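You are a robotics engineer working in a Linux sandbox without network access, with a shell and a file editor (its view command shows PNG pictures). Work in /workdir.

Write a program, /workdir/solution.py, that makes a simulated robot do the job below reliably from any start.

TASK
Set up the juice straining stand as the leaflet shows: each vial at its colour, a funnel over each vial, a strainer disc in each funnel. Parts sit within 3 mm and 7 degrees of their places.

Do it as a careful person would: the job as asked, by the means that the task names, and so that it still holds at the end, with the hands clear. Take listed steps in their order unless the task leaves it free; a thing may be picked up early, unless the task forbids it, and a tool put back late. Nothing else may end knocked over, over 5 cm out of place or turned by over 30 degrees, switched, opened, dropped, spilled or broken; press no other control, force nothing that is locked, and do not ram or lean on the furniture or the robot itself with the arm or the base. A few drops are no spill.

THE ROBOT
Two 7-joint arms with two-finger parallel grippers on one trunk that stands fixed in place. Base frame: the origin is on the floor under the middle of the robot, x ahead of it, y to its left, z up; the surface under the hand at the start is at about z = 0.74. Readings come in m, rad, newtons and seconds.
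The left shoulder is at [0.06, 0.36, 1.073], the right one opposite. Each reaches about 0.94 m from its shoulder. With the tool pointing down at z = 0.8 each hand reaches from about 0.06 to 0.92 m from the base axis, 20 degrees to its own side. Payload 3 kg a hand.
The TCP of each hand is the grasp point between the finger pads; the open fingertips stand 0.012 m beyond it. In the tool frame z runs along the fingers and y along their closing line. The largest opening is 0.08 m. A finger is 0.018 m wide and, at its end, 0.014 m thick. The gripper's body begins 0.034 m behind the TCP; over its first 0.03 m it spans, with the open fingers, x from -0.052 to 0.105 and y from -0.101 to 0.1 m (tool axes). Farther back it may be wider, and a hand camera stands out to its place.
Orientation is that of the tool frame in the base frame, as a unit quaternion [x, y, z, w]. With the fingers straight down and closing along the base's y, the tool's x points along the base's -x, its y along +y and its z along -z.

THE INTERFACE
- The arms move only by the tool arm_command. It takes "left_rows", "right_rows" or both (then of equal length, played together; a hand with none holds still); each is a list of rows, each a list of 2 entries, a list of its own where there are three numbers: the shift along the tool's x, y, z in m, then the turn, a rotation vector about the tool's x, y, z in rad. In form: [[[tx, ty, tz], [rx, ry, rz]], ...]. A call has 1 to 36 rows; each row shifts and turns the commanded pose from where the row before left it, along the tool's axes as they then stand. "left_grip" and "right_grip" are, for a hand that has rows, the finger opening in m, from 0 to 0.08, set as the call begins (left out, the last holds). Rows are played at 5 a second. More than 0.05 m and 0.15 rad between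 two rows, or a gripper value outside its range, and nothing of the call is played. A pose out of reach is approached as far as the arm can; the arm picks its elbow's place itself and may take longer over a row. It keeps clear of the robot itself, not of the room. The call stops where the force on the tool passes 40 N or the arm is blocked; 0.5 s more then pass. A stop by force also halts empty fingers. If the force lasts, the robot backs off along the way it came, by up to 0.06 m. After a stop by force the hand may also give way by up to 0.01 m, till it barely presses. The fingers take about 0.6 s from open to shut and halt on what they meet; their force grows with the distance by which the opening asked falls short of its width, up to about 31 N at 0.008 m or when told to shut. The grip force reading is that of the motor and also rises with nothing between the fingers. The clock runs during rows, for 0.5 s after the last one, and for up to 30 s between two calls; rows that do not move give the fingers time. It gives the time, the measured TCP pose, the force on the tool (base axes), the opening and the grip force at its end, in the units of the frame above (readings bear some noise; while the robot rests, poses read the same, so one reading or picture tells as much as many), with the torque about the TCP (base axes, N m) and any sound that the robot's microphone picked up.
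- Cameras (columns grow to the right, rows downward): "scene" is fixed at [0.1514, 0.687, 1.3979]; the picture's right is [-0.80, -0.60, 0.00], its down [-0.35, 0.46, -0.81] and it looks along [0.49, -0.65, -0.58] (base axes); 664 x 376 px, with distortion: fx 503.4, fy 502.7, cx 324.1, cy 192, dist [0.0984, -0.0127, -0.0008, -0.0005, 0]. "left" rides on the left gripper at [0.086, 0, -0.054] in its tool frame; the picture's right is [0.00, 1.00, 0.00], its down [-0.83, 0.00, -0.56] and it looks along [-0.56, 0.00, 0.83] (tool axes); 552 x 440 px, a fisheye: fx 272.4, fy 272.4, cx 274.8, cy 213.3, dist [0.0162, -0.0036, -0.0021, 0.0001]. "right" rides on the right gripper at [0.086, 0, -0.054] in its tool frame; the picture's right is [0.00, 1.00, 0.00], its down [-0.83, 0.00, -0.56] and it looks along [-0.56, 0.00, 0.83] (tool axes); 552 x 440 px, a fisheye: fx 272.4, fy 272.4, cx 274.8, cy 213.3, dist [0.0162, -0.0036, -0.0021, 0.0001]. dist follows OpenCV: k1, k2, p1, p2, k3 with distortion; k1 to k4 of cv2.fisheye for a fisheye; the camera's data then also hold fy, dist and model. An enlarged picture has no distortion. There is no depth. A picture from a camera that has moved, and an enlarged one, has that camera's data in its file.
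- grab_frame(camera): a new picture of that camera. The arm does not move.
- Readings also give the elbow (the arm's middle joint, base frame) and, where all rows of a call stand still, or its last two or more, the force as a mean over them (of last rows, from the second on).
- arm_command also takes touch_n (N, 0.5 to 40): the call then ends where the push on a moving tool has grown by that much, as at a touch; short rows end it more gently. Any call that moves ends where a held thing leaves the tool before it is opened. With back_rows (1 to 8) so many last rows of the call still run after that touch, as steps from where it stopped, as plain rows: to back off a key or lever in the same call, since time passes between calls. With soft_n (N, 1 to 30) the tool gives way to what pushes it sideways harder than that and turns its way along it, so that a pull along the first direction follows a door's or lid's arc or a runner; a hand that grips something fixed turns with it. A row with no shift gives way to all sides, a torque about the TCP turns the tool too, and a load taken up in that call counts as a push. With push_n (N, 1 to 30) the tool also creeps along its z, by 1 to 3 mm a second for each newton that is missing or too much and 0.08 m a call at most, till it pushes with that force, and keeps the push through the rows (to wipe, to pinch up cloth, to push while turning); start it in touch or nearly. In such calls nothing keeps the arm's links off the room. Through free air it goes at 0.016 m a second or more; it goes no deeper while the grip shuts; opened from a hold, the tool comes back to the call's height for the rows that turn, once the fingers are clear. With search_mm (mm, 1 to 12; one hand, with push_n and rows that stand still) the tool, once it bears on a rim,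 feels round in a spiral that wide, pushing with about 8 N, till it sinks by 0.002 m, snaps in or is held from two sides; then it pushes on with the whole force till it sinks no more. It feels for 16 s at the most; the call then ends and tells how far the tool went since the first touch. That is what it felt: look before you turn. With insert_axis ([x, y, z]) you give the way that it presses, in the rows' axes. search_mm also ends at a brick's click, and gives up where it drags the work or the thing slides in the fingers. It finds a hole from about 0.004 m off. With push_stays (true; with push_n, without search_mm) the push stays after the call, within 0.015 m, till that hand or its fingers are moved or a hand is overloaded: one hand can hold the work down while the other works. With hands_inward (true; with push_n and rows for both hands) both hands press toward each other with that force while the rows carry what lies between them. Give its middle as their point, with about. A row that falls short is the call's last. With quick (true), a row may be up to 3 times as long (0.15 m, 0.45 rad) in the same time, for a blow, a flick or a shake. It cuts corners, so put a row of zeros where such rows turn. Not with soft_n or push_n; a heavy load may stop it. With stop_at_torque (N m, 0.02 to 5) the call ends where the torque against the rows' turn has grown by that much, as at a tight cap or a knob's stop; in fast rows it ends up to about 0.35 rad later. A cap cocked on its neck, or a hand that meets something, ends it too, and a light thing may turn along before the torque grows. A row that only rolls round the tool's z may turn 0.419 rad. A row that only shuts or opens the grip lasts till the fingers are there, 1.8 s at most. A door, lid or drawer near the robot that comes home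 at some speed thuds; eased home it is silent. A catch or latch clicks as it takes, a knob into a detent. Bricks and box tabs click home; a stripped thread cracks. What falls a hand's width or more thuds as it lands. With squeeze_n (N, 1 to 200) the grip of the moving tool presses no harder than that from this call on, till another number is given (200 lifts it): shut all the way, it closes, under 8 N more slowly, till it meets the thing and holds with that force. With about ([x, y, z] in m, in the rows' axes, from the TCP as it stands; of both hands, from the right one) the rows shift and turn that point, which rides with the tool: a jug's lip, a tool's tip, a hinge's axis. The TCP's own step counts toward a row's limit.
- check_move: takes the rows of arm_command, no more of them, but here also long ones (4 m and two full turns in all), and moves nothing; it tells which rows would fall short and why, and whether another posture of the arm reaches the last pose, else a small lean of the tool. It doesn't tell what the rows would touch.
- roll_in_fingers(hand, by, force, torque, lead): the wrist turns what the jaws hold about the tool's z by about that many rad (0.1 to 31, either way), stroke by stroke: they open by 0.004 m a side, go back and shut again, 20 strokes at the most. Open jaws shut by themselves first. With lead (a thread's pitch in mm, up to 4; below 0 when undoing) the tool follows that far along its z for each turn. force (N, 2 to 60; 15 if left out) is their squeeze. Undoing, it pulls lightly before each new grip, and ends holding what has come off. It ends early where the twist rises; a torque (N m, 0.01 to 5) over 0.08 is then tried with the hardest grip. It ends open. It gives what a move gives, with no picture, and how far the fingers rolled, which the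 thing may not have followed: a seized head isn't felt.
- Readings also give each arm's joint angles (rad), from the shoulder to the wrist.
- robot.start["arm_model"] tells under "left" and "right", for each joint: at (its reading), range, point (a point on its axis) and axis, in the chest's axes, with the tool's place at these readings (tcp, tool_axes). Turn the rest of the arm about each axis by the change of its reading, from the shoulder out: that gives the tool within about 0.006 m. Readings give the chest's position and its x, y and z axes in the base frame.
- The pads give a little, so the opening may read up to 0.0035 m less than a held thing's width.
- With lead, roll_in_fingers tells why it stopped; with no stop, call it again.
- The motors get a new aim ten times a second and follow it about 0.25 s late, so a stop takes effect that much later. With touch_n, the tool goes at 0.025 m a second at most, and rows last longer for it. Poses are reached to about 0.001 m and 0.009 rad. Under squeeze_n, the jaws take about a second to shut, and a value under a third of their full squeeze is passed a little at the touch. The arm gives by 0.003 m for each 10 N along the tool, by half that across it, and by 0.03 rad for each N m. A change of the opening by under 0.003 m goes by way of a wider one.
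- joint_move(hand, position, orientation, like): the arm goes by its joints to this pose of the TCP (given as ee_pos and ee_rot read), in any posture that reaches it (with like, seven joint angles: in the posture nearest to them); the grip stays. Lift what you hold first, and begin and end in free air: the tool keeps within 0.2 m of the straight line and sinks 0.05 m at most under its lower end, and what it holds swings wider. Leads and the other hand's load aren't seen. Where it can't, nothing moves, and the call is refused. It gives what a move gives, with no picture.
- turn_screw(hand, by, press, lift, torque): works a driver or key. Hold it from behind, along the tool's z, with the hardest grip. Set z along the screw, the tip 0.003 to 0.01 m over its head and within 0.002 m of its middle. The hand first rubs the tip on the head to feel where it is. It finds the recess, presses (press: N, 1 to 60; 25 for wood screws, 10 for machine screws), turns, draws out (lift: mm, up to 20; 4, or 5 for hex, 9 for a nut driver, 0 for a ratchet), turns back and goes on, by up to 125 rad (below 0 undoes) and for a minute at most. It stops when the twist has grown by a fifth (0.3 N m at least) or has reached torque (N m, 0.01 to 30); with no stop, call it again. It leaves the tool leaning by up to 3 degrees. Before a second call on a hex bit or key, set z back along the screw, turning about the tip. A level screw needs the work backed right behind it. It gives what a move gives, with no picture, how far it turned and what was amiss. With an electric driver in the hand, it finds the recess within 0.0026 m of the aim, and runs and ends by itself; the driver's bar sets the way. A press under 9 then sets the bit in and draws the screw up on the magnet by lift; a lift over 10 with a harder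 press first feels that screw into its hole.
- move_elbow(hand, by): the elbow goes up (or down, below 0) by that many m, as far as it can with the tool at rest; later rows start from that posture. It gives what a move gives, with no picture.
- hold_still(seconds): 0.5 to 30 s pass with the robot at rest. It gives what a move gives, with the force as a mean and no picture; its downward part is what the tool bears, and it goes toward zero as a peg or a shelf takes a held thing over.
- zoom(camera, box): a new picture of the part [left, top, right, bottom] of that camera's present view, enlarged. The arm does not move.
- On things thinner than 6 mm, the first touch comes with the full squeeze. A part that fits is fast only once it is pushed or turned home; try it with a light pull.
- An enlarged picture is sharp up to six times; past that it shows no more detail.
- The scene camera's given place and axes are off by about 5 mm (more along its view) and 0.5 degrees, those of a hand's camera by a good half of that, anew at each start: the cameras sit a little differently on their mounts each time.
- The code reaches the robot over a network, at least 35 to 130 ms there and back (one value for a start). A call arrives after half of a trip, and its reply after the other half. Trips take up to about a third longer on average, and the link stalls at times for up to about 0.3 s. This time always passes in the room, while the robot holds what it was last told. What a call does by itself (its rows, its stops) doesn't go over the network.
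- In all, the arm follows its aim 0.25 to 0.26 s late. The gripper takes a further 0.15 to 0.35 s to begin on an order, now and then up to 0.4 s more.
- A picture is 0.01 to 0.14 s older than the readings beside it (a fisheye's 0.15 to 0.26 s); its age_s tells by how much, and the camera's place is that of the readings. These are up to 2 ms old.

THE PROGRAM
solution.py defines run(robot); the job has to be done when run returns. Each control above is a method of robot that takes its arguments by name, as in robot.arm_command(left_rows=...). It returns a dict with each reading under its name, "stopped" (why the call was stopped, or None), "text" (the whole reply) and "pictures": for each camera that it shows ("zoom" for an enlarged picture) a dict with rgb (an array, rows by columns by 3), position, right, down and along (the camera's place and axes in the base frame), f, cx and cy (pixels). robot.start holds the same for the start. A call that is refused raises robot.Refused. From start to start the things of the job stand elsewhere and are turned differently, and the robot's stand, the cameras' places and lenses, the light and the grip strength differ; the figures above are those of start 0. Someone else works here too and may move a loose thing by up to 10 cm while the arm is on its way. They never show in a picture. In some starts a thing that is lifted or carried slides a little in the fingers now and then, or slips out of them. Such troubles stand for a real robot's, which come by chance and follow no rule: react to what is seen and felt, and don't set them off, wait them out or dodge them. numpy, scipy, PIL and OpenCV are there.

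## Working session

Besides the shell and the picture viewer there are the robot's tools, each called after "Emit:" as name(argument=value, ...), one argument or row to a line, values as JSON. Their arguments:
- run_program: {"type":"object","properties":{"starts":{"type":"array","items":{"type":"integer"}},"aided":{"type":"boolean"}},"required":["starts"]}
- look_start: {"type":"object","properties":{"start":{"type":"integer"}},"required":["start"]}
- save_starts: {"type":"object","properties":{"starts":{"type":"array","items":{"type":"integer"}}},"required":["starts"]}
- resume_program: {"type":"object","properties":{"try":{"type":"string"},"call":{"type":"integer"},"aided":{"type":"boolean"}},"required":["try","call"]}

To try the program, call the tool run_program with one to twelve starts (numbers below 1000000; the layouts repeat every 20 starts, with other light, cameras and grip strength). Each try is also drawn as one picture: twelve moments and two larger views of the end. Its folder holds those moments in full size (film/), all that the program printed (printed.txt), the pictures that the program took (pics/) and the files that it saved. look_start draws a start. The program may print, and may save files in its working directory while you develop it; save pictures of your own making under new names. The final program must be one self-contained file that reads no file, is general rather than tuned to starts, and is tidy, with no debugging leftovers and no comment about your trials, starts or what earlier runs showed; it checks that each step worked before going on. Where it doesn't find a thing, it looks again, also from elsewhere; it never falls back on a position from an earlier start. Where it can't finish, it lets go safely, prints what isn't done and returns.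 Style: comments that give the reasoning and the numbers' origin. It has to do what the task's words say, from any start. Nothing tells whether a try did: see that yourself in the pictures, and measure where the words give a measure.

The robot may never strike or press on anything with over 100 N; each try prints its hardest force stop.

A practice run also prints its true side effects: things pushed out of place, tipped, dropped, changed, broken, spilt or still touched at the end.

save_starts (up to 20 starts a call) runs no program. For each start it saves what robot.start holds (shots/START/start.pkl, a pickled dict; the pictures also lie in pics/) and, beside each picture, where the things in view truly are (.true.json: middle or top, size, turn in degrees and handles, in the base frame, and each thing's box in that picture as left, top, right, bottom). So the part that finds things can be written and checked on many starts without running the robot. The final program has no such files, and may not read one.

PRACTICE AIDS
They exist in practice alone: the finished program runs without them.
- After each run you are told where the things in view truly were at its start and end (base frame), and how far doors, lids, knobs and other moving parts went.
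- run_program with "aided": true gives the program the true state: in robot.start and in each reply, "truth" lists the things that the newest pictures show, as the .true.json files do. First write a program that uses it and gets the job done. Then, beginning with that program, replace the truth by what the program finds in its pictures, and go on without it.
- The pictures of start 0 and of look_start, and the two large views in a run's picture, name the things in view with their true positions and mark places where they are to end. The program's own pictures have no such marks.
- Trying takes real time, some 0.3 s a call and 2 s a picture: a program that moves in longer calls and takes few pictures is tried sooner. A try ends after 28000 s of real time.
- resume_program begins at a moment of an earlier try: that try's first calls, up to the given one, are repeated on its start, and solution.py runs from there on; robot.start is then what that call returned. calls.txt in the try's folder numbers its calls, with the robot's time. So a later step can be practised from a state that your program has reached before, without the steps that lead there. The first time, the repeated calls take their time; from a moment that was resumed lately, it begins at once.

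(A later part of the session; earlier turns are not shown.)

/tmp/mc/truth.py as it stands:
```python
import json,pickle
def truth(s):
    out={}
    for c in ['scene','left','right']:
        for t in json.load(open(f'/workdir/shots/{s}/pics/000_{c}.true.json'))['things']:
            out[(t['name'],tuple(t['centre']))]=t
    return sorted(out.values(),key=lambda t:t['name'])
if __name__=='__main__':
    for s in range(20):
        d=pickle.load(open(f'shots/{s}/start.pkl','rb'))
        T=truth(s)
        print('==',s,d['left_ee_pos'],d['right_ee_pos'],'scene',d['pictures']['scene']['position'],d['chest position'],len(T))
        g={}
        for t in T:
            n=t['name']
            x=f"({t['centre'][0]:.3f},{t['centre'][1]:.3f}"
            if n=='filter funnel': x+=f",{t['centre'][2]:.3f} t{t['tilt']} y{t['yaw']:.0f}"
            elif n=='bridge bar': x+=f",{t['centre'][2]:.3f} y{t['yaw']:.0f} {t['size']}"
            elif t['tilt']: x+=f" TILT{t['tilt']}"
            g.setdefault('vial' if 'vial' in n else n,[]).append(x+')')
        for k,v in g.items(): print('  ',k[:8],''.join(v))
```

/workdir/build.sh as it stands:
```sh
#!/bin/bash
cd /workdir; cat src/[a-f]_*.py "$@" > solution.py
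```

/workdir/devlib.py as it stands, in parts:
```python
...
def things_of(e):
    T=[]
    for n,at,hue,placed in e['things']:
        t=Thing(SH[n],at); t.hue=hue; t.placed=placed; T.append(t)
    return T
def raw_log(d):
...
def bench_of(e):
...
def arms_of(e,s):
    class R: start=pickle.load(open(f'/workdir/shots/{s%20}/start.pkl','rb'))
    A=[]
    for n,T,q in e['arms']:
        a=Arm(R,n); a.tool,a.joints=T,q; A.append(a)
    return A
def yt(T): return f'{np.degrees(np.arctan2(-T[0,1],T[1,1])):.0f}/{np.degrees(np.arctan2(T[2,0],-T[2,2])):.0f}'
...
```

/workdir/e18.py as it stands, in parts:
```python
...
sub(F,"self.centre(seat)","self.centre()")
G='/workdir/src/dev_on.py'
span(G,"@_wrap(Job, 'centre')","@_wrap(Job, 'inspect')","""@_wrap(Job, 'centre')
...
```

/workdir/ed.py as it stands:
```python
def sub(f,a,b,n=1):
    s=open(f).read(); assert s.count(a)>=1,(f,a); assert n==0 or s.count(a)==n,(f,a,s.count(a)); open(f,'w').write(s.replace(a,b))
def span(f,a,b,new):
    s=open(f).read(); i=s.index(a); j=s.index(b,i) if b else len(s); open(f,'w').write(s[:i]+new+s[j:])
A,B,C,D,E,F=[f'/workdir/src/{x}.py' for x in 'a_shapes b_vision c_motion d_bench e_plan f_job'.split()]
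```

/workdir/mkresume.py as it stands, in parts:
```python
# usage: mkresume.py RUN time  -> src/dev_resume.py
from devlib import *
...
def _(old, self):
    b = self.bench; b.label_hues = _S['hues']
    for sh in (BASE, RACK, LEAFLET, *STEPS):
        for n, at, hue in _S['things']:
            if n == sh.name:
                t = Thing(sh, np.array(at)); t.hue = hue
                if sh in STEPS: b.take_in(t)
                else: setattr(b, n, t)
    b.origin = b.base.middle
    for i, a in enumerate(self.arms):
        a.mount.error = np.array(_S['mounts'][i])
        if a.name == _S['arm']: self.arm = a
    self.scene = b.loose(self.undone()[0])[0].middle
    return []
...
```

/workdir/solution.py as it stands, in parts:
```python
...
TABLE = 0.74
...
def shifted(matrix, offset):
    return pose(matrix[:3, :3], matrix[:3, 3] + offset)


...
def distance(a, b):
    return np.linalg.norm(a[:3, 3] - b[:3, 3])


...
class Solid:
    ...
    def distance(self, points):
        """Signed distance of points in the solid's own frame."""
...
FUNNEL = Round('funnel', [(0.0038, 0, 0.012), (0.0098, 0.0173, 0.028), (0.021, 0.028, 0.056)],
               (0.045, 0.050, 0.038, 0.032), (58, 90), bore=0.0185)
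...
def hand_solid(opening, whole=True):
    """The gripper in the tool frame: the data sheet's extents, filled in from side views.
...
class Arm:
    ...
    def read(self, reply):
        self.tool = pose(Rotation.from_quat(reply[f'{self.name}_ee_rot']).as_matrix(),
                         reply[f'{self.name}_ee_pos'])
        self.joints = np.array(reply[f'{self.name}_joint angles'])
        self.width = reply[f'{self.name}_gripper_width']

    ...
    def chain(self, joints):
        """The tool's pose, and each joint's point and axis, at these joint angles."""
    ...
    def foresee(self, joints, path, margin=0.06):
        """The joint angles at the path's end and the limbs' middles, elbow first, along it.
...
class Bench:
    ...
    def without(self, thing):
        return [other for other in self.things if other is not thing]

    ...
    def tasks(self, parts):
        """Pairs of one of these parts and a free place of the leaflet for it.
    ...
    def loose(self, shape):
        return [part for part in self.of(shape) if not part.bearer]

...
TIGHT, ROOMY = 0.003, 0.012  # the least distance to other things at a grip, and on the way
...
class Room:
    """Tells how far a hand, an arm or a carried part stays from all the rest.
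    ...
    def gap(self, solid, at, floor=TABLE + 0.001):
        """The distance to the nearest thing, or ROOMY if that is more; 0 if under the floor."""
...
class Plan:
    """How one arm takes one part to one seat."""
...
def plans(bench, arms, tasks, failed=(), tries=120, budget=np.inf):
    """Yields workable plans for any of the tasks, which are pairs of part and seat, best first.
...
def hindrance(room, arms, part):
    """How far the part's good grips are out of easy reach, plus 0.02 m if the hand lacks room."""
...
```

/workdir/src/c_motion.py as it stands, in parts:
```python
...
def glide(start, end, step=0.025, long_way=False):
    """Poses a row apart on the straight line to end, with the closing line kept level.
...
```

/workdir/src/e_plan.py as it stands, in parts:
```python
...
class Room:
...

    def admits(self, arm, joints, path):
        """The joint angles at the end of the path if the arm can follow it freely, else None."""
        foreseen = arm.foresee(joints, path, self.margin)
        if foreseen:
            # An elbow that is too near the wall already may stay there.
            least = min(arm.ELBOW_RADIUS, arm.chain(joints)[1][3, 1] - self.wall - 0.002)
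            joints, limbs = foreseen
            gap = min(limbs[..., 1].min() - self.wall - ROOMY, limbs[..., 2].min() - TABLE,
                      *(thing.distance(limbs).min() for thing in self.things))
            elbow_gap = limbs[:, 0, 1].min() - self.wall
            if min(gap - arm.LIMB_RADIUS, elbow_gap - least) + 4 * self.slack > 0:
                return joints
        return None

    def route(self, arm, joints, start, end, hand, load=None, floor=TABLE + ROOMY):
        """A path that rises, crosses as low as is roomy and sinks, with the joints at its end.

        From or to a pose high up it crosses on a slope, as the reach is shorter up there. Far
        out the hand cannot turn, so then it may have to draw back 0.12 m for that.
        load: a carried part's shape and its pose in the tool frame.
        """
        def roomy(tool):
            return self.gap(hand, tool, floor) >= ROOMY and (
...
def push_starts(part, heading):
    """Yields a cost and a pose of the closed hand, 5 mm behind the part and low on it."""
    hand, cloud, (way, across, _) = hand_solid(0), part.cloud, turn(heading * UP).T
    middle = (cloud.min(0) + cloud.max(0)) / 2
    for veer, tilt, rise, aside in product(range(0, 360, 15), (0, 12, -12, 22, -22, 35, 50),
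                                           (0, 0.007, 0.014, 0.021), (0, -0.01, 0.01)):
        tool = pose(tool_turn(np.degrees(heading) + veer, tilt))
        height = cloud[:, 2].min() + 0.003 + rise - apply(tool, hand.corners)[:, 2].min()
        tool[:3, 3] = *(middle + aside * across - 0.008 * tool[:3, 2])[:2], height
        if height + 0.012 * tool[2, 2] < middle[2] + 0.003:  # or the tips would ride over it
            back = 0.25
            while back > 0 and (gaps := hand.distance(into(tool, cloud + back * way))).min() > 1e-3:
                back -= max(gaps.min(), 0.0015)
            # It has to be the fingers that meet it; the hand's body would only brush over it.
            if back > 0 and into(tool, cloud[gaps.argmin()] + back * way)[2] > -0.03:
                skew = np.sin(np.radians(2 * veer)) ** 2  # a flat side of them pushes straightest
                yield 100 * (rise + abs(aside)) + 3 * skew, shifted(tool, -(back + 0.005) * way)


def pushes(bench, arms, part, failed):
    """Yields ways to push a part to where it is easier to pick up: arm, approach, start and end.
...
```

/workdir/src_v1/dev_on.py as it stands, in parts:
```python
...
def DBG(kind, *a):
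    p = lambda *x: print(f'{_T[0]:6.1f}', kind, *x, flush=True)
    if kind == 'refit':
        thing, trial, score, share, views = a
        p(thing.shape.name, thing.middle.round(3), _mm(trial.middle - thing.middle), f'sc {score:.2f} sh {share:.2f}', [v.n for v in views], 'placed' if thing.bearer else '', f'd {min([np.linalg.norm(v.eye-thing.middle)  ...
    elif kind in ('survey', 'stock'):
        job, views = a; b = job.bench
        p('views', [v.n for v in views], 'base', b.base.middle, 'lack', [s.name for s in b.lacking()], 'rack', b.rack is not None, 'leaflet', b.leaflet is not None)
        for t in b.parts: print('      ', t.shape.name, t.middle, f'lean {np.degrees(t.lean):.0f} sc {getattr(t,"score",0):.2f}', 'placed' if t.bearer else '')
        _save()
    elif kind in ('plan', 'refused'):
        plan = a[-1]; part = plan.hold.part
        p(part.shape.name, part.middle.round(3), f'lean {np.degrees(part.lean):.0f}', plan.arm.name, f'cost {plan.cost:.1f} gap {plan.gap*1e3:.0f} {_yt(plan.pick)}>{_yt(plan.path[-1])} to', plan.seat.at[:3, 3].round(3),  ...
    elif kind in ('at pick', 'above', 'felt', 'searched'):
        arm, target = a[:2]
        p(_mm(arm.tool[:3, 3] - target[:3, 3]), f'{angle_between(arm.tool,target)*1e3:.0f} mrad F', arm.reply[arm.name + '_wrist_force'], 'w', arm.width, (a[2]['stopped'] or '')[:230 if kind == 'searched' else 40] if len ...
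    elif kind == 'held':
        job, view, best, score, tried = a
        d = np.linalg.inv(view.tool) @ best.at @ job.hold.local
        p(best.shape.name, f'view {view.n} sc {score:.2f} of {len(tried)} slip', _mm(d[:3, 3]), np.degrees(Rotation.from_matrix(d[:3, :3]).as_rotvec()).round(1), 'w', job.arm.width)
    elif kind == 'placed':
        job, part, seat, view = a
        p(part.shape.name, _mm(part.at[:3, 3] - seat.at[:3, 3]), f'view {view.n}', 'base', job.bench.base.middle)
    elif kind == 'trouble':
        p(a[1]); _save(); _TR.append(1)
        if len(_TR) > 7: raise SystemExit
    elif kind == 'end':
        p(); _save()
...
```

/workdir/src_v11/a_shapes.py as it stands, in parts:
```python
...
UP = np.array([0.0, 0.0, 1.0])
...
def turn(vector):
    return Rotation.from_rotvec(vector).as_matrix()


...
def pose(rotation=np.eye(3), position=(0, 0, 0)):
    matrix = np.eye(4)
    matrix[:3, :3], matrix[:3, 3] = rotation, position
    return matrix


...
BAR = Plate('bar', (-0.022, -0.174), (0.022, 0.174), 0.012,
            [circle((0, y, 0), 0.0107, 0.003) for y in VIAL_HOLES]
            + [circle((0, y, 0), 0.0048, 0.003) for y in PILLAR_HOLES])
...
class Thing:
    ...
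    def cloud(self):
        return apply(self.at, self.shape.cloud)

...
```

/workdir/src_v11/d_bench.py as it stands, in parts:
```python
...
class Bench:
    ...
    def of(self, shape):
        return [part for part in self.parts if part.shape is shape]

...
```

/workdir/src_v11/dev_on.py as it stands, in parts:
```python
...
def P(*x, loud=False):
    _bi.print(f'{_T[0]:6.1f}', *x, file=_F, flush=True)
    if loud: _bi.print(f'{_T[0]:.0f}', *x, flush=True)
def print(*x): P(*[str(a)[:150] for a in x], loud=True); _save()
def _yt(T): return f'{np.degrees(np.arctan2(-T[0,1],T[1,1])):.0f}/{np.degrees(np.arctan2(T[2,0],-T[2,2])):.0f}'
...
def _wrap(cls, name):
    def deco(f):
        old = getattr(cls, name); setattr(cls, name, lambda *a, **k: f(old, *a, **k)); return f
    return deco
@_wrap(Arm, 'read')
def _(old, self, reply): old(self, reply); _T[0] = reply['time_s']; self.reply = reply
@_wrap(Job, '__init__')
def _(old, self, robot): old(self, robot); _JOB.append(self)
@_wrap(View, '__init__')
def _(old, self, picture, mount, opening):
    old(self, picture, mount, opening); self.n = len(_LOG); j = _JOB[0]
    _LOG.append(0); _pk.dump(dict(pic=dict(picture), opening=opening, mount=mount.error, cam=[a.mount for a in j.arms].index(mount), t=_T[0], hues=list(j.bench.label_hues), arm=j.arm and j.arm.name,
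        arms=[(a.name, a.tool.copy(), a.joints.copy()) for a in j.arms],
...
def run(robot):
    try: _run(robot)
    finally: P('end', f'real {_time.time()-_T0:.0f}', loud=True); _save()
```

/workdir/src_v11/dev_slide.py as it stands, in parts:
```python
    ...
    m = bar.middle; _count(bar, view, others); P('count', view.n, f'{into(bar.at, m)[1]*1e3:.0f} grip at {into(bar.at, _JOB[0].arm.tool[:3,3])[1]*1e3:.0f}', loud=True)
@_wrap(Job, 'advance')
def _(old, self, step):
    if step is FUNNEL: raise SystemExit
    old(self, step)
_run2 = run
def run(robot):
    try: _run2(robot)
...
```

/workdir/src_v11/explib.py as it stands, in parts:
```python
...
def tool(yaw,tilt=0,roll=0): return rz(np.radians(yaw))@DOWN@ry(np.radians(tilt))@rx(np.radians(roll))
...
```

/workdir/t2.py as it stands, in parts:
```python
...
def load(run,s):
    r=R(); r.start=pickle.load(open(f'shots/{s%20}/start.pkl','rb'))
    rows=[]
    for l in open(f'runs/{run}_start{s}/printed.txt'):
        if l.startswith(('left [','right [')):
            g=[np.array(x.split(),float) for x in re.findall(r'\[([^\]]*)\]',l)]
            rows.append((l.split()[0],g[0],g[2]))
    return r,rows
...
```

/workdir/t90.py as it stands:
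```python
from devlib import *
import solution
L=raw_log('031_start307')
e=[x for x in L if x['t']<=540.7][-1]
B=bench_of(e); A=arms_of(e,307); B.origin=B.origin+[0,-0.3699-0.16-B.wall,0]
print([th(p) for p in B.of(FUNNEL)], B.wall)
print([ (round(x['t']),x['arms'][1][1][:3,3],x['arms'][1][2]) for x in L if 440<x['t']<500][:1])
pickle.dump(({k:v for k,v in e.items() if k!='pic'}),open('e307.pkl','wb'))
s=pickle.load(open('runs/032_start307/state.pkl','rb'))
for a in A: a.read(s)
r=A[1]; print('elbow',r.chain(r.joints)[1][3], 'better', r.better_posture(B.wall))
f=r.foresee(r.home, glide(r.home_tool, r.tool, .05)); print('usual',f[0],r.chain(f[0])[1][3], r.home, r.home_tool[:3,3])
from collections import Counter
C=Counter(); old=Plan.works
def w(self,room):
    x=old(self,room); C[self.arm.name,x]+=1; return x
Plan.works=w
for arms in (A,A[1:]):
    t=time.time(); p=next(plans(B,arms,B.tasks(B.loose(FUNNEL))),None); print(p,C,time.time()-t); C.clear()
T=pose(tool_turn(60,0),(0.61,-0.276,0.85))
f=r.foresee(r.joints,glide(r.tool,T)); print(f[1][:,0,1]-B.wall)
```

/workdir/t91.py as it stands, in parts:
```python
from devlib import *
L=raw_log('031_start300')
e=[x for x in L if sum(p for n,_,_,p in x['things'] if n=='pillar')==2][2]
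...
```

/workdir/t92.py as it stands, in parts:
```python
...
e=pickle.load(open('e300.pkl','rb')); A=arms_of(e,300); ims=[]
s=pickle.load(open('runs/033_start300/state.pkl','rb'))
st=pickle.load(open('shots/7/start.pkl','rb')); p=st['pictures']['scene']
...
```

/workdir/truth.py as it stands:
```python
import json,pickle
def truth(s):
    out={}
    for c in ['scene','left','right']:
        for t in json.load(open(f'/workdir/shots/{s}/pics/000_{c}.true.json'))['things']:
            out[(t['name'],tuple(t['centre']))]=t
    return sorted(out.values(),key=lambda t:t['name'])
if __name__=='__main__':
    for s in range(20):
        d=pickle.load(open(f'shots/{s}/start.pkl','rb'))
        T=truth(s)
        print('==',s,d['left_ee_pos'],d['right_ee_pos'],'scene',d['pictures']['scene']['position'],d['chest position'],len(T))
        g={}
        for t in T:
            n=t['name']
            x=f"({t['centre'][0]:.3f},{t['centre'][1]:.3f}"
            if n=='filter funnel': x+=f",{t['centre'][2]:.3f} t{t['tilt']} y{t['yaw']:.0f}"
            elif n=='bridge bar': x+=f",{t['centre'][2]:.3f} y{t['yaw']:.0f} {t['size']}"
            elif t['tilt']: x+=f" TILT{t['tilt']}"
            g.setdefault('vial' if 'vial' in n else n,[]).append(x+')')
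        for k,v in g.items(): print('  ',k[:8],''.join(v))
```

View /workdir/m.png

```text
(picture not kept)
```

```bash
cd /workdir; md5sum solution.py; diff -r src_v11 src | grep -v "^Only" | head -70; export OMP_NUM_THREADS=1 OPENBLAS_NUM_THREADS=1; cat > t93.py <<'E'
from devlib import *
e=pickle.load(open('e307.pkl','rb'))
B=bench_of(e); A=arms_of(e,307); B.origin=B.origin+[0,-0.3699-0.16-B.wall,0]
s=pickle.load(open('runs/032_start307/state.pkl','rb'))
for a in A: a.read(s)
old=Room.admits; n=[0]
def ad(self,arm,joints,path):
    r=old(self,arm,joints,path)
    if n[0]<6:
        n[0]+=1; f=arm.foresee(joints,path,self.margin)
        if f:
            L=f[1]; print(arm.name,r is not None,'wall',(L[...,1].min(1)-self.wall-ROOMY)[:6],'table',L[...,2].min()-TABLE,'things',min(t.distance(L).min() for t in self.things),'elbow',(L[:,0,1]-self.wall)[:6],arm.chain(joints)[1][3,1]-self.wall)
    return r
Room.admits=ad
print(next(plans(B,A,B.tasks(B.loose(FUNNEL))),None))
E
python t93.py
```

```text
9e62d497381e9808aee471473e954c9e  solution.py
diff -r src_v11/c_motion.py src/c_motion.py
103c103,105
<             limbs.append([*np.linspace(points[3], points[4], 5), apply(tool, -0.21 * UP)])
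---
>             housing = points[5] - 0.07 * axes[5]  # at the wrist it stands out 0.13 m to one side
>             forearm = np.linspace(points[3], [points[5], housing], 5).reshape(-1, 3)
>             limbs.append([*forearm, apply(tool, -0.21 * UP)])
diff -r src_v11/e_plan.py src/e_plan.py
58a59,60
>             # An elbow that is too near the wall already may stay there.
>             least = min(arm.ELBOW_RADIUS, arm.chain(joints)[1][3, 1] - self.wall - 0.002)
62,64c64,65
<             elbow_gaps = limbs[:, 0, 1] - self.wall
<             if (gap + 4 * self.slack > arm.LIMB_RADIUS
<                     and elbow_gaps.min() + 4 * self.slack > min(arm.ELBOW_RADIUS, elbow_gaps[0])):
---
>             elbow_gap = limbs[:, 0, 1].min() - self.wall
>             if min(gap - arm.LIMB_RADIUS, elbow_gap - least) + 4 * self.slack > 0:
diff -r src_v11/f_job.py src/f_job.py
23a24,27
>     @property
>     def resting(self):
>         return next(arm for arm in self.arms if arm is not self.arm)
> 
308,309c312
<             resting = next(arm for arm in self.arms if arm is not self.arm)
<             count_holes(best, resting.look(), [Thing(hand_solid(hold.width), view.tool)])
---
>             count_holes(best, self.resting.look(), [Thing(hand_solid(hold.width), view.tool)])
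450a454
>             self.use(self.resting)  # so the next try has other views and postures to start from
right False wall [0.072 0.072 0.082 0.092 0.102 0.113] table 0.3200014373370348 things 0.2570001295899575 elbow [0.134 0.134 0.135 0.138 0.141 0.145] 0.13358864476640503
right False wall [0.072 0.072 0.082 0.092 0.103 0.113] table 0.32000140645259223 things 0.2570001160809503 elbow [0.134 0.134 0.136 0.138 0.142 0.146] 0.13358864476640503
right False wall [0.072 0.072 0.083 0.093 0.104 0.114] table 0.3199987539808331 things 0.25407840374638035 elbow [0.134 0.134 0.136 0.14  0.144 0.149] 0.13358864476640503
None
```

```bash
cd /workdir; export OMP_NUM_THREADS=1 OPENBLAS_NUM_THREADS=1; python - <<'E'
from ed import *
span(E,"    def admits(self, arm, joints, path):","    def route(",'''    def admits(self, arm, joints, path):
        """The joint angles at the end of the path if the arm can follow it freely, else None.

        An arm that is too near something at the outset may stay as near, or it could never leave.
        """
        foreseen = arm.foresee(joints, [arm.chain(joints)[0], *path], self.margin)
        if foreseen:
            joints, limbs = foreseen
            gaps = np.array([limbs[..., 1] - self.wall, limbs[..., 2] - TABLE,
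                             *(thing.distance(limbs) for thing in self.things)]) - arm.LIMB_RADIUS
            gaps = np.vstack([gaps.min(2), limbs[:, 0, 1] - self.wall - arm.ELBOW_RADIUS])
            if np.all(gaps + 4 * self.slack > np.minimum(0, gaps[:, :1] - 0.002)):
                return joints
        return None

''')
E
./build.sh; python t90.py | tail -3; cat > t94.py <<'E'
from devlib import *
out={}
for d in sorted(glob.glob('runs/02[1-9]_*/log.pkl')+glob.glob('runs/031*/log.pkl')):
    d=d.split('/')[1]; s=int(d.split('start')[1])
    try: L=[{k:v for k,v in e.items() if k!='pic'} for e in raw_log(d)]
    except Exception as x: continue
    out[d]=L
pickle.dump(out,open('alllogs.pkl','wb')); print(len(out))
E
time python t94.py; cat > t95.py <<'E'
from devlib import *
R=[]
for d,L in pickle.load(open('alllogs.pkl','rb')).items():
    s=int(d.split('start')[1]); L=[e for e in L if e['things'] and 'arms' in e]
    if not L: continue
    A=arms_of(L[0],s); wall=L[0]['things'][0][1][1,3]-.635
    for i,e in enumerate(L):
        a=A[e['cam']]; _,T,q=e['arms'][e['cam']]; _,p,ax=a.chain(q); h=p[5]-.07*ax[5]
        g,t=min(((t.distance(h[None])[0],t.shape.name) for t in things_of(e)))
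        R.append((h[1]-wall,h[2]-TABLE,g,t,d,round(e['t']),a.name,T[:3,3],yt(T)))
for k,n in enumerate(('wall','table','things')):
    print(n); seen=set()
    for r in sorted(R,key=lambda r:r[k]):
        if r[4] not in seen: seen.add(r[4]); print('  %.3f'%r[k],*r[3:])
        if len(seen)>=9: break
E
time python t95.py
```

```text
<solution.Plan object at 0x7fc3aa263f70> Counter({('right', True): 1}) 0.6193227767944336
<solution.Plan object at 0x7fc3b1347750> Counter({('right', True): 1}) 0.6035721302032471
[0.134 0.136 0.138 0.141 0.145 0.15  0.156 0.162 0.17  0.178 0.187 0.196 0.205 0.213 0.22  0.227]
65
wall
  0.061 disc 027_start216 391 right [ 0.686 -0.382  0.788] 180/23
  0.062 disc 025_start190 736 right [ 0.666 -0.403  0.837] 60/-0
  0.065 disc 025_start176 422 right [ 0.69  -0.381  0.814] -0/-24
  0.067 funnel 027_start211 428 right [ 0.856 -0.444  0.939] -180/4
  0.069 disc 028_start222 864 right [ 0.511 -0.413  0.836] -75/0
  0.069 disc 021_start156 442 right [ 0.648 -0.392  0.814] 89/-10
  0.071 disc 025_start182 833 right [ 0.512 -0.414  0.835] -75/-0
  0.073 funnel 025_start174 481 right [ 0.415 -0.401  0.844] 120/-0
  0.074 disc 024_start162 769 right [ 0.511 -0.412  0.834] -75/0
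table
  0.139 disc 026_start200 338 left [0.707 0.104 0.801] 30/-45
  0.145 disc 025_start180 484 left [ 0.707 -0.063  0.801] 15/-43
  0.162 disc 028_start253 298 left [ 0.654 -0.066  0.805] -135/61
  0.184 disc 021_start158 932 right [ 0.469 -0.069  0.808] 90/-32
  0.187 disc 028_start233 516 left [0.658 0.104 0.808] 45/-44
  0.190 rack 021_start155 1810 right [ 0.516 -0.079  0.807] 78/-33
  0.202 disc 028_start240 316 left [ 0.707 -0.061  0.806] -45/-30
  0.204 disc 025_start183 428 right [ 0.691 -0.48   0.79 ] 0/-22
  0.205 disc 024_start163 398 right [ 0.691 -0.481  0.791] 0/-23
things
  0.084 bar 028_start253 791 right [0.659 0.102 0.861] -104/48
  0.122 pillar 025_start180 350 left [0.71  0.518 0.775] -90/30
  0.146 disc 021_start158 932 right [ 0.469 -0.069  0.808] 90/-32
  0.149 bar 021_start156 495 right [0.609 0.21  0.862] -75/39
  0.152 bar 027_start206 479 right [0.558 0.162 0.859] 30/-49
  0.163 leaflet 024_start167 338 left [0.75  0.52  0.817] -135/-30
  0.163 rack 028_start233 2021 right [ 0.659 -0.063  0.858] 105/-60
  0.170 funnel 029_start233 1089 right [0.508 0.069 0.785] 120/-0
  0.171 disc 028_start223 422 right [ 0.693 -0.479  0.792] -0/-23
real	0m12.645s
user	0m2.179s
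sys	0m2.857s

real	0m4.864s
user	0m4.650s
sys	0m0.151s
```

```bash
cd /workdir; export OMP_NUM_THREADS=1 OPENBLAS_NUM_THREADS=1; cat t25.py; python - <<'E'
from ed import *
f='/workdir/src/dev_on.py'
sub(f,"def _(old, self, reply): old(self, reply); _T[0] = reply['time_s']; self.reply = reply\n",
"""def _(old, self, reply):
    old(self, reply); _T[0] = reply['time_s']; self.reply = reply
    for line in reply.get('text', '').splitlines():
        if 'leant' in line: P('LEANT', line[:120], self.tool[:3, 3].round(3), _yt(self.tool), self.joints, loud=True)
        if 'hardest' in line: _H[0] = line[:100]
_H = ['']
""")
sub(f,"P('end', f'real {_time.time()-_T0:.0f}', loud=True)","P('end', f'real {_time.time()-_T0:.0f}', _H[0], loud=True)")
s=__import__('pickle').load(open('runs/033_start300/state.pkl','rb')); print(s['text'][-700:])
E
cat > t96.py <<'E'
from devlib import *
from itertools import islice
e=pickle.load(open('e300.pkl','rb')); B=bench_of(e); A=arms_of(e,300)
bar=B.of(BAR)[0]; bar.at=pose(turn(np.radians(2)*UP),(0.889,0.221,0.752))
t=time.time(); print('direct',next(plans(B,A,B.tasks([bar])),None))
for arm,ap,s,en in islice(pushes(B,A,bar,[]),6):
    f=arm.foresee(arm.joints,ap+glide(ap[-1],s)+glide(s,en))
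    print(arm.name,s[:3,3],yt(s),(en-s)[:3,3],'limb gap',min((round(t.distance(f[1]).min(),3),t.shape.name) for t in B.things),round(time.time()-t))
E
python t96.py
```

```text
from mc import *
# dry run of the whole job on the planner alone
def dry(s):
    B,_=load_bench(s); A=arms_for(s,B,-1); o=[]; t0=time.time(); vet=set()
    def go(P,tag):
        for a in A:
            if a is not P.arm and distance(a.tool,a.rest(B.wall))>.01:
                T=a.rest(B.wall); a.joints=a.foresee(a.home,glide(a.home_tool,T,.05))[0]; a.tool=T
        p=P.hold.part; a=P.arm; T=P.path[-1]; q=a.foresee(a.joints,P.path)
        a.tool,a.joints=T,q[0]
        if (j:=a.better_posture(B.wall)) is not None: a.joints=j
        p.at=P.seat.at; B.note_seat(p)
        if tag or P.gap<.006 or abs(P.pick[2,2])<.9: o.append(f'{tag}{p.shape.name} {yt(P.pick)}>{yt(T)} g{P.gap*1e3:.0f}')
    def aside(p):
        if can_be_picked(Room(B,B.without(p)),A,p):
            for ly in (False,True) if p.lean>LYING else (False,):
                S=stepping_stones(B,A,p,ly)
                while some:=list(islice(S,8)):
                    if P:=next(plans(B,A,[(p,x) for x in some]),None): go(P,"LAY " if ly else "ASIDE "); return True
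    for step in STEPS:
        while B.loose(step):
            for sh in STEPS[STEPS.index(step)+1:]:
                for p in B.loose(sh):
                    if B.base.distance(p.cloud).min()<.11 and not p.vetted:
                        p.vetted=True; L=B.as_built_up_to(p); P=next(plans(L,A,[(p,L.seats(sh)[0])],tries=30),None)
                        if (not P or P.gap<.006) and not aside(p):
                            o.append(f'STUCK {sh.name} {bool(P)}')
            for parts in ([p for p in B.loose(step) if p.lean>LYING],[p for p in B.loose(step) if p.lean<=LYING]):
                if parts and (P:=next(plans(B,A,B.tasks(parts)),None)): go(P,''); break
                if any(map(aside,parts)): break
            else:
                p=B.loose(step)[0]
                if len(o)<9 and (x:=next(pushes(B,A,p,[]),None)):
                    d=(x[3]-x[2])[:3,3]; o.append(f'PUSH {x[0].name} {yt(x[2])} {d}'); p.at=shifted(p.at,d-.005*unit(d)); continue
                o.append(f'FAIL {step.name}'); return o,time.time()-t0
    return o,time.time()-t0
for s in map(int,sys.argv[1:]):
    o,t=dry(s); print(s,f'{t:.0f}s',' | '.join(o),flush=True)
ight_ee_rot: [-0.001, 1.0, -0.003, -0.001]
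right_wrist_force: [0.6, -0.3, -0.1]
right_ft_torque: [0.02, 0.01, -0.04]
right_gripper_width: 0.0402
right_finger_force: 0.1
right_joint angles: [-0.148, -0.368, 0.014, 2.121, 0.0, 1.389, -0.138]
right_elbow: [0.0227, -0.352, 1.3974]
left joints allow a turn about the tool's z of: [1.047, -5.236]
the left forearm leant on something, up to 46 N
chest position: [-0.0002, -0.0001, 1.0731]
chest axes: [[1.0, 0.0, 0.0003], [0.0, 1.0, 0.0001], [-0.0003, -0.0001, 1.0]]
hardest press of base, trunk or arm so far: 45 N
stops so far: 1
stopped in row 5 (left hand): the arm was blocked (forearm on something outside); the commanded pose is now the measured one
direct None
```

```bash
cd /workdir; export OMP_NUM_THREADS=1 OPENBLAS_NUM_THREADS=1; (timeout 400 python t25.py 0 1 2 3 4 5 6 7 8 9 > o1.txt 2>&1 &  timeout 400 python t25.py 10 11 12 13 14 15 16 17 18 19 > o2.txt 2>&1; wait); wc -l o1.txt o2.txt; cut -c1-200 o1.txt o2.txt | tail -60
```

```text
 10 o1.txt
 10 o2.txt
 20 total
0 19s ASIDE funnel 93/30>90/-18 g10 | vial 0/-30>-60/-30 g12 | funnel -165/30>-120/30 g12
1 26s pillar 0/38>60/38 g12 | ASIDE disc -30/30>-0/30 g12 | ASIDE disc -0/38>-0/38 g12
2 11s 
3 26s LAY funnel -70/10>-0/-20 g12
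4 11s funnel 141/-30>150/58 g12
5 10s 
6 10s 
7 13s ASIDE bar 92/0>90/0 g11
8 9s 
9 11s funnel -59/30>-30/-28 g11
10 14s ASIDE bar 90/-0>90/0 g12
11 29s LAY funnel 87/-10>180/20 g12
12 10s 
13 28s STUCK bar False | ASIDE funnel 86/38>90/-11 g10 | PUSH left 178/12 [0.004 0.135 0.   ]
14 12s 
15 14s vial -15/-30>-60/-30 g11
16 30s LAY funnel 89/0>-0/33 g12 | funnel -0/-30>-90/28 g11
17 12s ASIDE bar 88/-0>90/0 g8
18 12s ASIDE bar 88/-0>90/0 g3
19 16s 
```

```bash
cd /workdir; export OMP_NUM_THREADS=1 OPENBLAS_NUM_THREADS=1; cat > t97.py <<'E'
from devlib import *
import solution
from collections import Counter
e=pickle.load(open('e300.pkl','rb')); B=bench_of(e); A=arms_of(e,300)
bar=B.of(BAR)[0]; bar.at=pose(turn(np.radians(2)*UP),(0.889,0.221,0.752))
old=solution.cheapest; O=[]
def ch(o,c):
    r=old(o,c)
    if c==200: O.extend(old(o,10**6))
    return r
solution.cheapest=ch
t=time.time(); print(next(pushes(B,A,bar,[]),None),len(O),time.time()-t)
room,whole,hand=Room(B,B.without(bar)),Room(B,B.things),hand_solid(0)
print('hindrance now',hindrance(room,A,bar))
C=Counter(); n=0
for i,(c,arm,start,end) in enumerate(O):
    above = shifted(start, Plan.LOOK * UP); down = glide(above, start, 0.01)
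    stroke = glide(start, end, 0.01) + glide(end, shifted(end, Plan.LOOK * UP), 0.01)
    d=(end-start)[:3,3]; h=round(np.degrees(np.arctan2(d[1],d[0])))
    if not (all(whole.gap(hand, tool) > TIGHT for tool in down) and all(room.gap(hand, tool) > TIGHT for tool in stroke)): C[h,'hand']+=1; continue
    routed = whole.route(arm, arm.joints, arm.tool, above, hand)
    if not routed: C[h,'route']+=1; continue
    f=arm.foresee(routed[1],down+stroke,.15)
    if not f: C[h,'reach']+=1; continue
    g=min((round(t.distance(f[1]).min(),3),t.shape.name) for t in B.things); C[h,'limb' if g[0]<.075 else 'OK']+=1
    if g[0]>.06 and n<25: n+=1; print(i,round(c,1),start[:3,3],yt(start),h,round(np.linalg.norm(d),3),g)
print(sorted(C.items()),time.time()-t)
E
python t97.py
```

```text
None 295 21.17147183418274
hindrance now 0.0846298238406686
224 25.8 [0.922 0.292 0.758] 167/35 -118 0.025 (np.float64(0.061), 'pillar')
236 26.3 [0.922 0.292 0.758] 167/35 -118 0.015 (np.float64(0.065), 'pillar')
[((-178, 'limb'), 18), ((-178, 'reach'), 4), ((-178, 'route'), 21), ((-148, 'hand'), 10), ((-148, 'limb'), 49), ((-148, 'reach'), 5), ((-148, 'route'), 7), ((-118, 'hand'), 84), ((-118, 'limb'), 33), ((-118, 'reach'), 11), ((152, 'limb'), 6), ((152, 'route'), 8), ((180, 'limb'), 18), ((180, 'route'), 21)] 33.96626591682434
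```

```bash
cd /workdir; export OMP_NUM_THREADS=1 OPENBLAS_NUM_THREADS=1; python - <<'E'
from ed import *
sub(E,"""    middle = (cloud.min(0) + cloud.max(0)) / 2
    for veer, tilt, rise, aside in product(range(0, 360, 15), (0, 12, -12, 22, -22, 35, 50),
                                           (0, 0.007, 0.014, 0.021), (0, -0.01, 0.01)):
""","""    middle = (cloud.min(0) + cloud.max(0)) / 2
    # Pushed 0.06 m off its middle, the long bar turns by only 3 degrees for each 0.01 m.
    asides = (0, -0.03, 0.03, -0.06, 0.06) if np.ptp(cloud @ across) > 0.25 else (0, -0.01, 0.01)
    for veer, tilt, rise, aside in product(range(0, 360, 15), (0, 12, -12, 22, -22, 35, 50),
                                           (0, 0.007, 0.014, 0.021), asides):
""")
E
./build.sh; python t97.py | cut -c1-260 | tail -32; cat t83.py
```

```text
       [ 0.574,  0.   , -0.819,  0.758],
       [ 0.   ,  0.   ,  0.   ,  1.   ]]), array([[ 0.819,  0.035,  0.573,  0.856],
       [ 0.029, -0.999,  0.02 ,  0.274],
       [ 0.574,  0.   , -0.819,  0.758],
       [ 0.   ,  0.   ,  0.   ,  1.   ]])) 391 19.5481698513031
hindrance now 0.0846298238406686
99 16.3 [0.923 0.282 0.758] 167/35 -148 0.075 (np.float64(0.063), 'pillar')
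118 17.1 [0.923 0.282 0.758] 167/35 -148 0.065 (np.float64(0.063), 'pillar')
121 17.1 [0.919 0.313 0.758] -178/35 -148 0.075 (np.float64(0.082), 'pillar')
148 19.0 [0.919 0.313 0.758] -178/35 -148 0.065 (np.float64(0.082), 'pillar')
173 20.5 [0.923 0.282 0.758] 167/35 -148 0.055 (np.float64(0.063), 'pillar')
174 20.8 [0.923 0.283 0.758] 167/35 -178 0.045 (np.float64(0.066), 'pillar')
183 21.1 [0.925 0.282 0.758] 165/35 180 0.045 (np.float64(0.066), 'pillar')
207 22.6 [0.919 0.313 0.758] -178/35 -148 0.055 (np.float64(0.082), 'pillar')
224 23.3 [0.923 0.283 0.758] 167/35 -178 0.035 (np.float64(0.066), 'pillar')
226 23.4 [0.923 0.282 0.758] 167/35 -148 0.045 (np.float64(0.063), 'pillar')
228 23.5 [0.925 0.282 0.758] 165/35 180 0.035 (np.float64(0.066), 'pillar')
230 23.6 [0.922 0.317 0.758] 167/35 -148 0.055 (np.float64(0.09), 'pillar')
265 25.4 [0.919 0.313 0.758] -178/35 -148 0.045 (np.float64(0.082), 'pillar')
269 25.8 [0.922 0.292 0.758] 167/35 -118 0.025 (np.float64(0.061), 'pillar')
285 26.3 [0.922 0.292 0.758] 167/35 -118 0.015 (np.float64(0.065), 'pillar')
286 26.3 [0.922 0.317 0.758] 167/35 -148 0.045 (np.float64(0.09), 'pillar')
300 27.0 [0.923 0.282 0.758] 167/35 -148 0.035 (np.float64(0.063), 'pillar')
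325 28.2 [0.923 0.283 0.758] 167/35 -178 0.025 (np.float64(0.066), 'pillar')
330 28.5 [0.925 0.282 0.758] 165/35 180 0.025 (np.float64(0.066), 'pillar')
341 29.0 [0.919 0.313 0.758] -178/35 -148 0.035 (np.float64(0.082), 'pillar')
351 29.5 [0.923 0.283 0.758] 167/35 -178 0.015 (np.float64(0.066), 'pillar')
355 29.8 [0.925 0.282 0.758] 165/35 180 0.015 (np.float64(0.066), 'pillar')
356 29.9 [0.922 0.317 0.758] 167/35 -148 0.035 (np.float64(0.09), 'pillar')
357 29.9 [0.923 0.282 0.758] 167/35 -148 0.025 (np.float64(0.063), 'pillar')
371 31.0 [0.923 0.282 0.758] 167/35 -148 0.015 (np.float64(0.063), 'pillar')
[((-178, 'limb'), 44), ((-178, 'reach'), 12), ((-178, 'route'), 7), ((-148, 'OK'), 12), ((-148, 'hand'), 8), ((-148, 'limb'), 49), ((-148, 'reach'), 9), ((-148, 'route'), 14), ((-118, 'hand'), 84), ((-118, 'limb'), 33), ((-118, 'reach'), 11), ((152, 'limb'), 3
from devlib import *
import re
for d in sys.argv[1:]:
    L=raw_log(d); s=int(d.split('start')[1])
    for line in [l for l in open(f'runs/{d}/dbg.txt') if ' push? ' in l][slice(1,None,2) if d.endswith('233') else slice(None)]:
        t=float(line.split()[0]); name=line.split()[2]; m=np.array(re.search(r'\[(.*?)\]',line).group(1).split(),float)
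        e=next(e for e in L if e['t']>t+.2); e0=[x for x in L if x['t']<=t+.2][-1]; B=bench_of(e); A=arms_of(e0,s)
        part=min(B.of(SH[name]),key=lambda p:np.linalg.norm(p.middle-m)); t0=time.time()
        W=list(islice(pushes(B,A,part,[]),1))
        print(d[-3:],th(part),*[f'| {a.name[0]} from {((st[:3,3]-part.middle)*1e3).round()} {yt(st)} by {((en-st)[:2,3]*1e3).round()}' for a,_,st,en in W],f'{time.time()-t0:.0f}s',flush=True)
```

```bash
cd /workdir; export OMP_NUM_THREADS=1 OPENBLAS_NUM_THREADS=1; python - <<'E'
import pickle
e=pickle.load(open('e300.pkl','rb')); print(e['t'])
import subprocess; subprocess.run(['python','mkresume.py','031_start300',str(e['t']-0.3)])
s=open('src/dev_resume.py').read()
s=s.replace("    b.origin = b.base.middle\n","    b.origin = b.base.middle\n    b.of(BAR)[0].at = pose(turn(np.radians(2)*UP),(0.889,0.221,0.752))\n")
s+='''
@_wrap(Job, 'advance')
def _(old, self, step):
    if step is FUNNEL: raise SystemExit
    old(self, step)
'''
s=s.replace("raise SystemExit","raise _Done")+'''
class _Done(Exception): pass
_run2 = run
def run(robot):
    try: _run2(robot)
    except _Done: pass
'''
open('src/dev_resume.py','w').write(s)
E
./build.sh src/dev_on.py src/dev_resume.py; grep -o "'arm': '[a-z]*'" src/dev_resume.py
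```

```text
359.0
'arm': 'left'
```

Emit:
resume_program(
  try="030_start300",
  call=368,
)

```text
start 300: the program ran to its end; ended at 924 s after 83 calls; force stops 0; side effects: none; picture: runs/034_start300/film.png
truly, at the start (base frame, m): pillar middle [0.596, 0.239, 0.786], turned -103.0 degrees; pillar middle [0.653, 0.388, 0.786], turned -118.0 degrees; bridge bar middle [0.842, 0.195, 0.746], turned -89.0 degrees; red vial middle [0.72, 0.383, 0.771], turned -176.0 degrees; filter funnel middle [0.713, -0.162, 0.761], turned 13.0 degrees; strainer disc middle [0.603, -0.134, 0.762], turned -91.0 degrees; yellow vial middle [0.696, 0.309, 0.771], turned -106.0 degrees; filter funnel middle [0.71, -0.27, 0.778], turned -90.0 degrees; strainer disc middle [0.539, -0.138, 0.762], turned -89.0 degrees; green vial middle [0.757, 0.45, 0.771], turned -66.0 degrees; filter funnel middle [0.74, -0.38, 0.768], turned 29.0 degrees; strainer disc middle [0.657, -0.44, 0.762], turned -2.0 degrees; blue vial middle [0.647, 0.261, 0.771], turned -93.0 degrees; filter funnel middle [0.77, -0.242, 0.778], turned -90.0 degrees; strainer disc middle [0.618, -0.205, 0.762], turned -41.0 degrees; purple vial middle [0.925, 0.346, 0.771], turned 89.0 degrees
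truly, at the end (base frame, m): pillar middle [0.709, 0.208, 0.794], turned -101.0 degrees; pillar middle [0.709, -0.108, 0.794], turned -103.0 degrees; bridge bar middle [0.709, 0.051, 0.83], turned -90.0 degrees; red vial middle [0.71, 0.163, 0.779], turned -177.0 degrees; filter funnel middle [0.709, -0.326, 0.778], turned 17.0 degrees; strainer disc middle [0.603, -0.134, 0.762], turned -91.0 degrees; yellow vial middle [0.709, 0.105, 0.779], turned -89.0 degrees; filter funnel middle [0.71, -0.27, 0.778], turned -90.0 degrees; strainer disc middle [0.539, -0.138, 0.762], turned -89.0 degrees; green vial middle [0.708, 0.049, 0.779], turned 29.0 degrees; filter funnel middle [0.74, -0.38, 0.768], turned 29.0 degrees; strainer disc middle [0.657, -0.44, 0.762], turned -2.0 degrees; blue vial middle [0.71, -0.006, 0.779], turned -93.0 degrees; filter funnel middle [0.77, -0.242, 0.778], turned -90.0 degrees; strainer disc middle [0.618, -0.205, 0.762], turned -41.0 degrees; purple vial middle [0.709, -0.062, 0.779], turned 28.0 degrees
729 LEANT the left forearm leant on something, up to 46 N [0.928 0.231 0.798] -178/36 [ 0.037  1.335  0.197  0.848 -0.611  0.375 -2.576]
729 LEANT the left forearm leant on something, up to 46 N [ 0.5   -0.42   1.202] 0/0 [-0.148 -0.368  0.014  2.121  0.     1.389 -0.138]
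731 LEANT the left forearm leant on something, up to 9 N [0.928 0.231 0.798] -178/36 [ 0.037  1.335  0.197  0.848 -0.611  0.375 -2.576]
733 LEANT the left forearm leant on something, up to 8 N [0.928 0.232 0.84 ] -178/36 [ 0.017  1.218  0.213  0.956 -0.616  0.394 -2.573]
768 aside bar [0.888 0.22  0.752] lean 0 hd 92 -> bar [0.888 0.22  0.752] lean 0 hd 92 False
829 push bar [0.887 0.221 0.752] lean 0 hd 98 True
829 aside bar [0.879 0.213 0.752] lean 0 hd 97 -> bar [0.879 0.213 0.752] lean 0 hd 97 False
880 push bar [0.879 0.213 0.752] lean 0 hd 92 True
924 end real 145 hardest press of base, trunk or arm so far: 45 N
```

```bash
cd /workdir; cp -r src src_v12; ./build.sh; awk 'length>100' solution.py; python lint.py solution.py; ./build.sh src/dev_on.py
```

```text
unused def run
2368 lines
```

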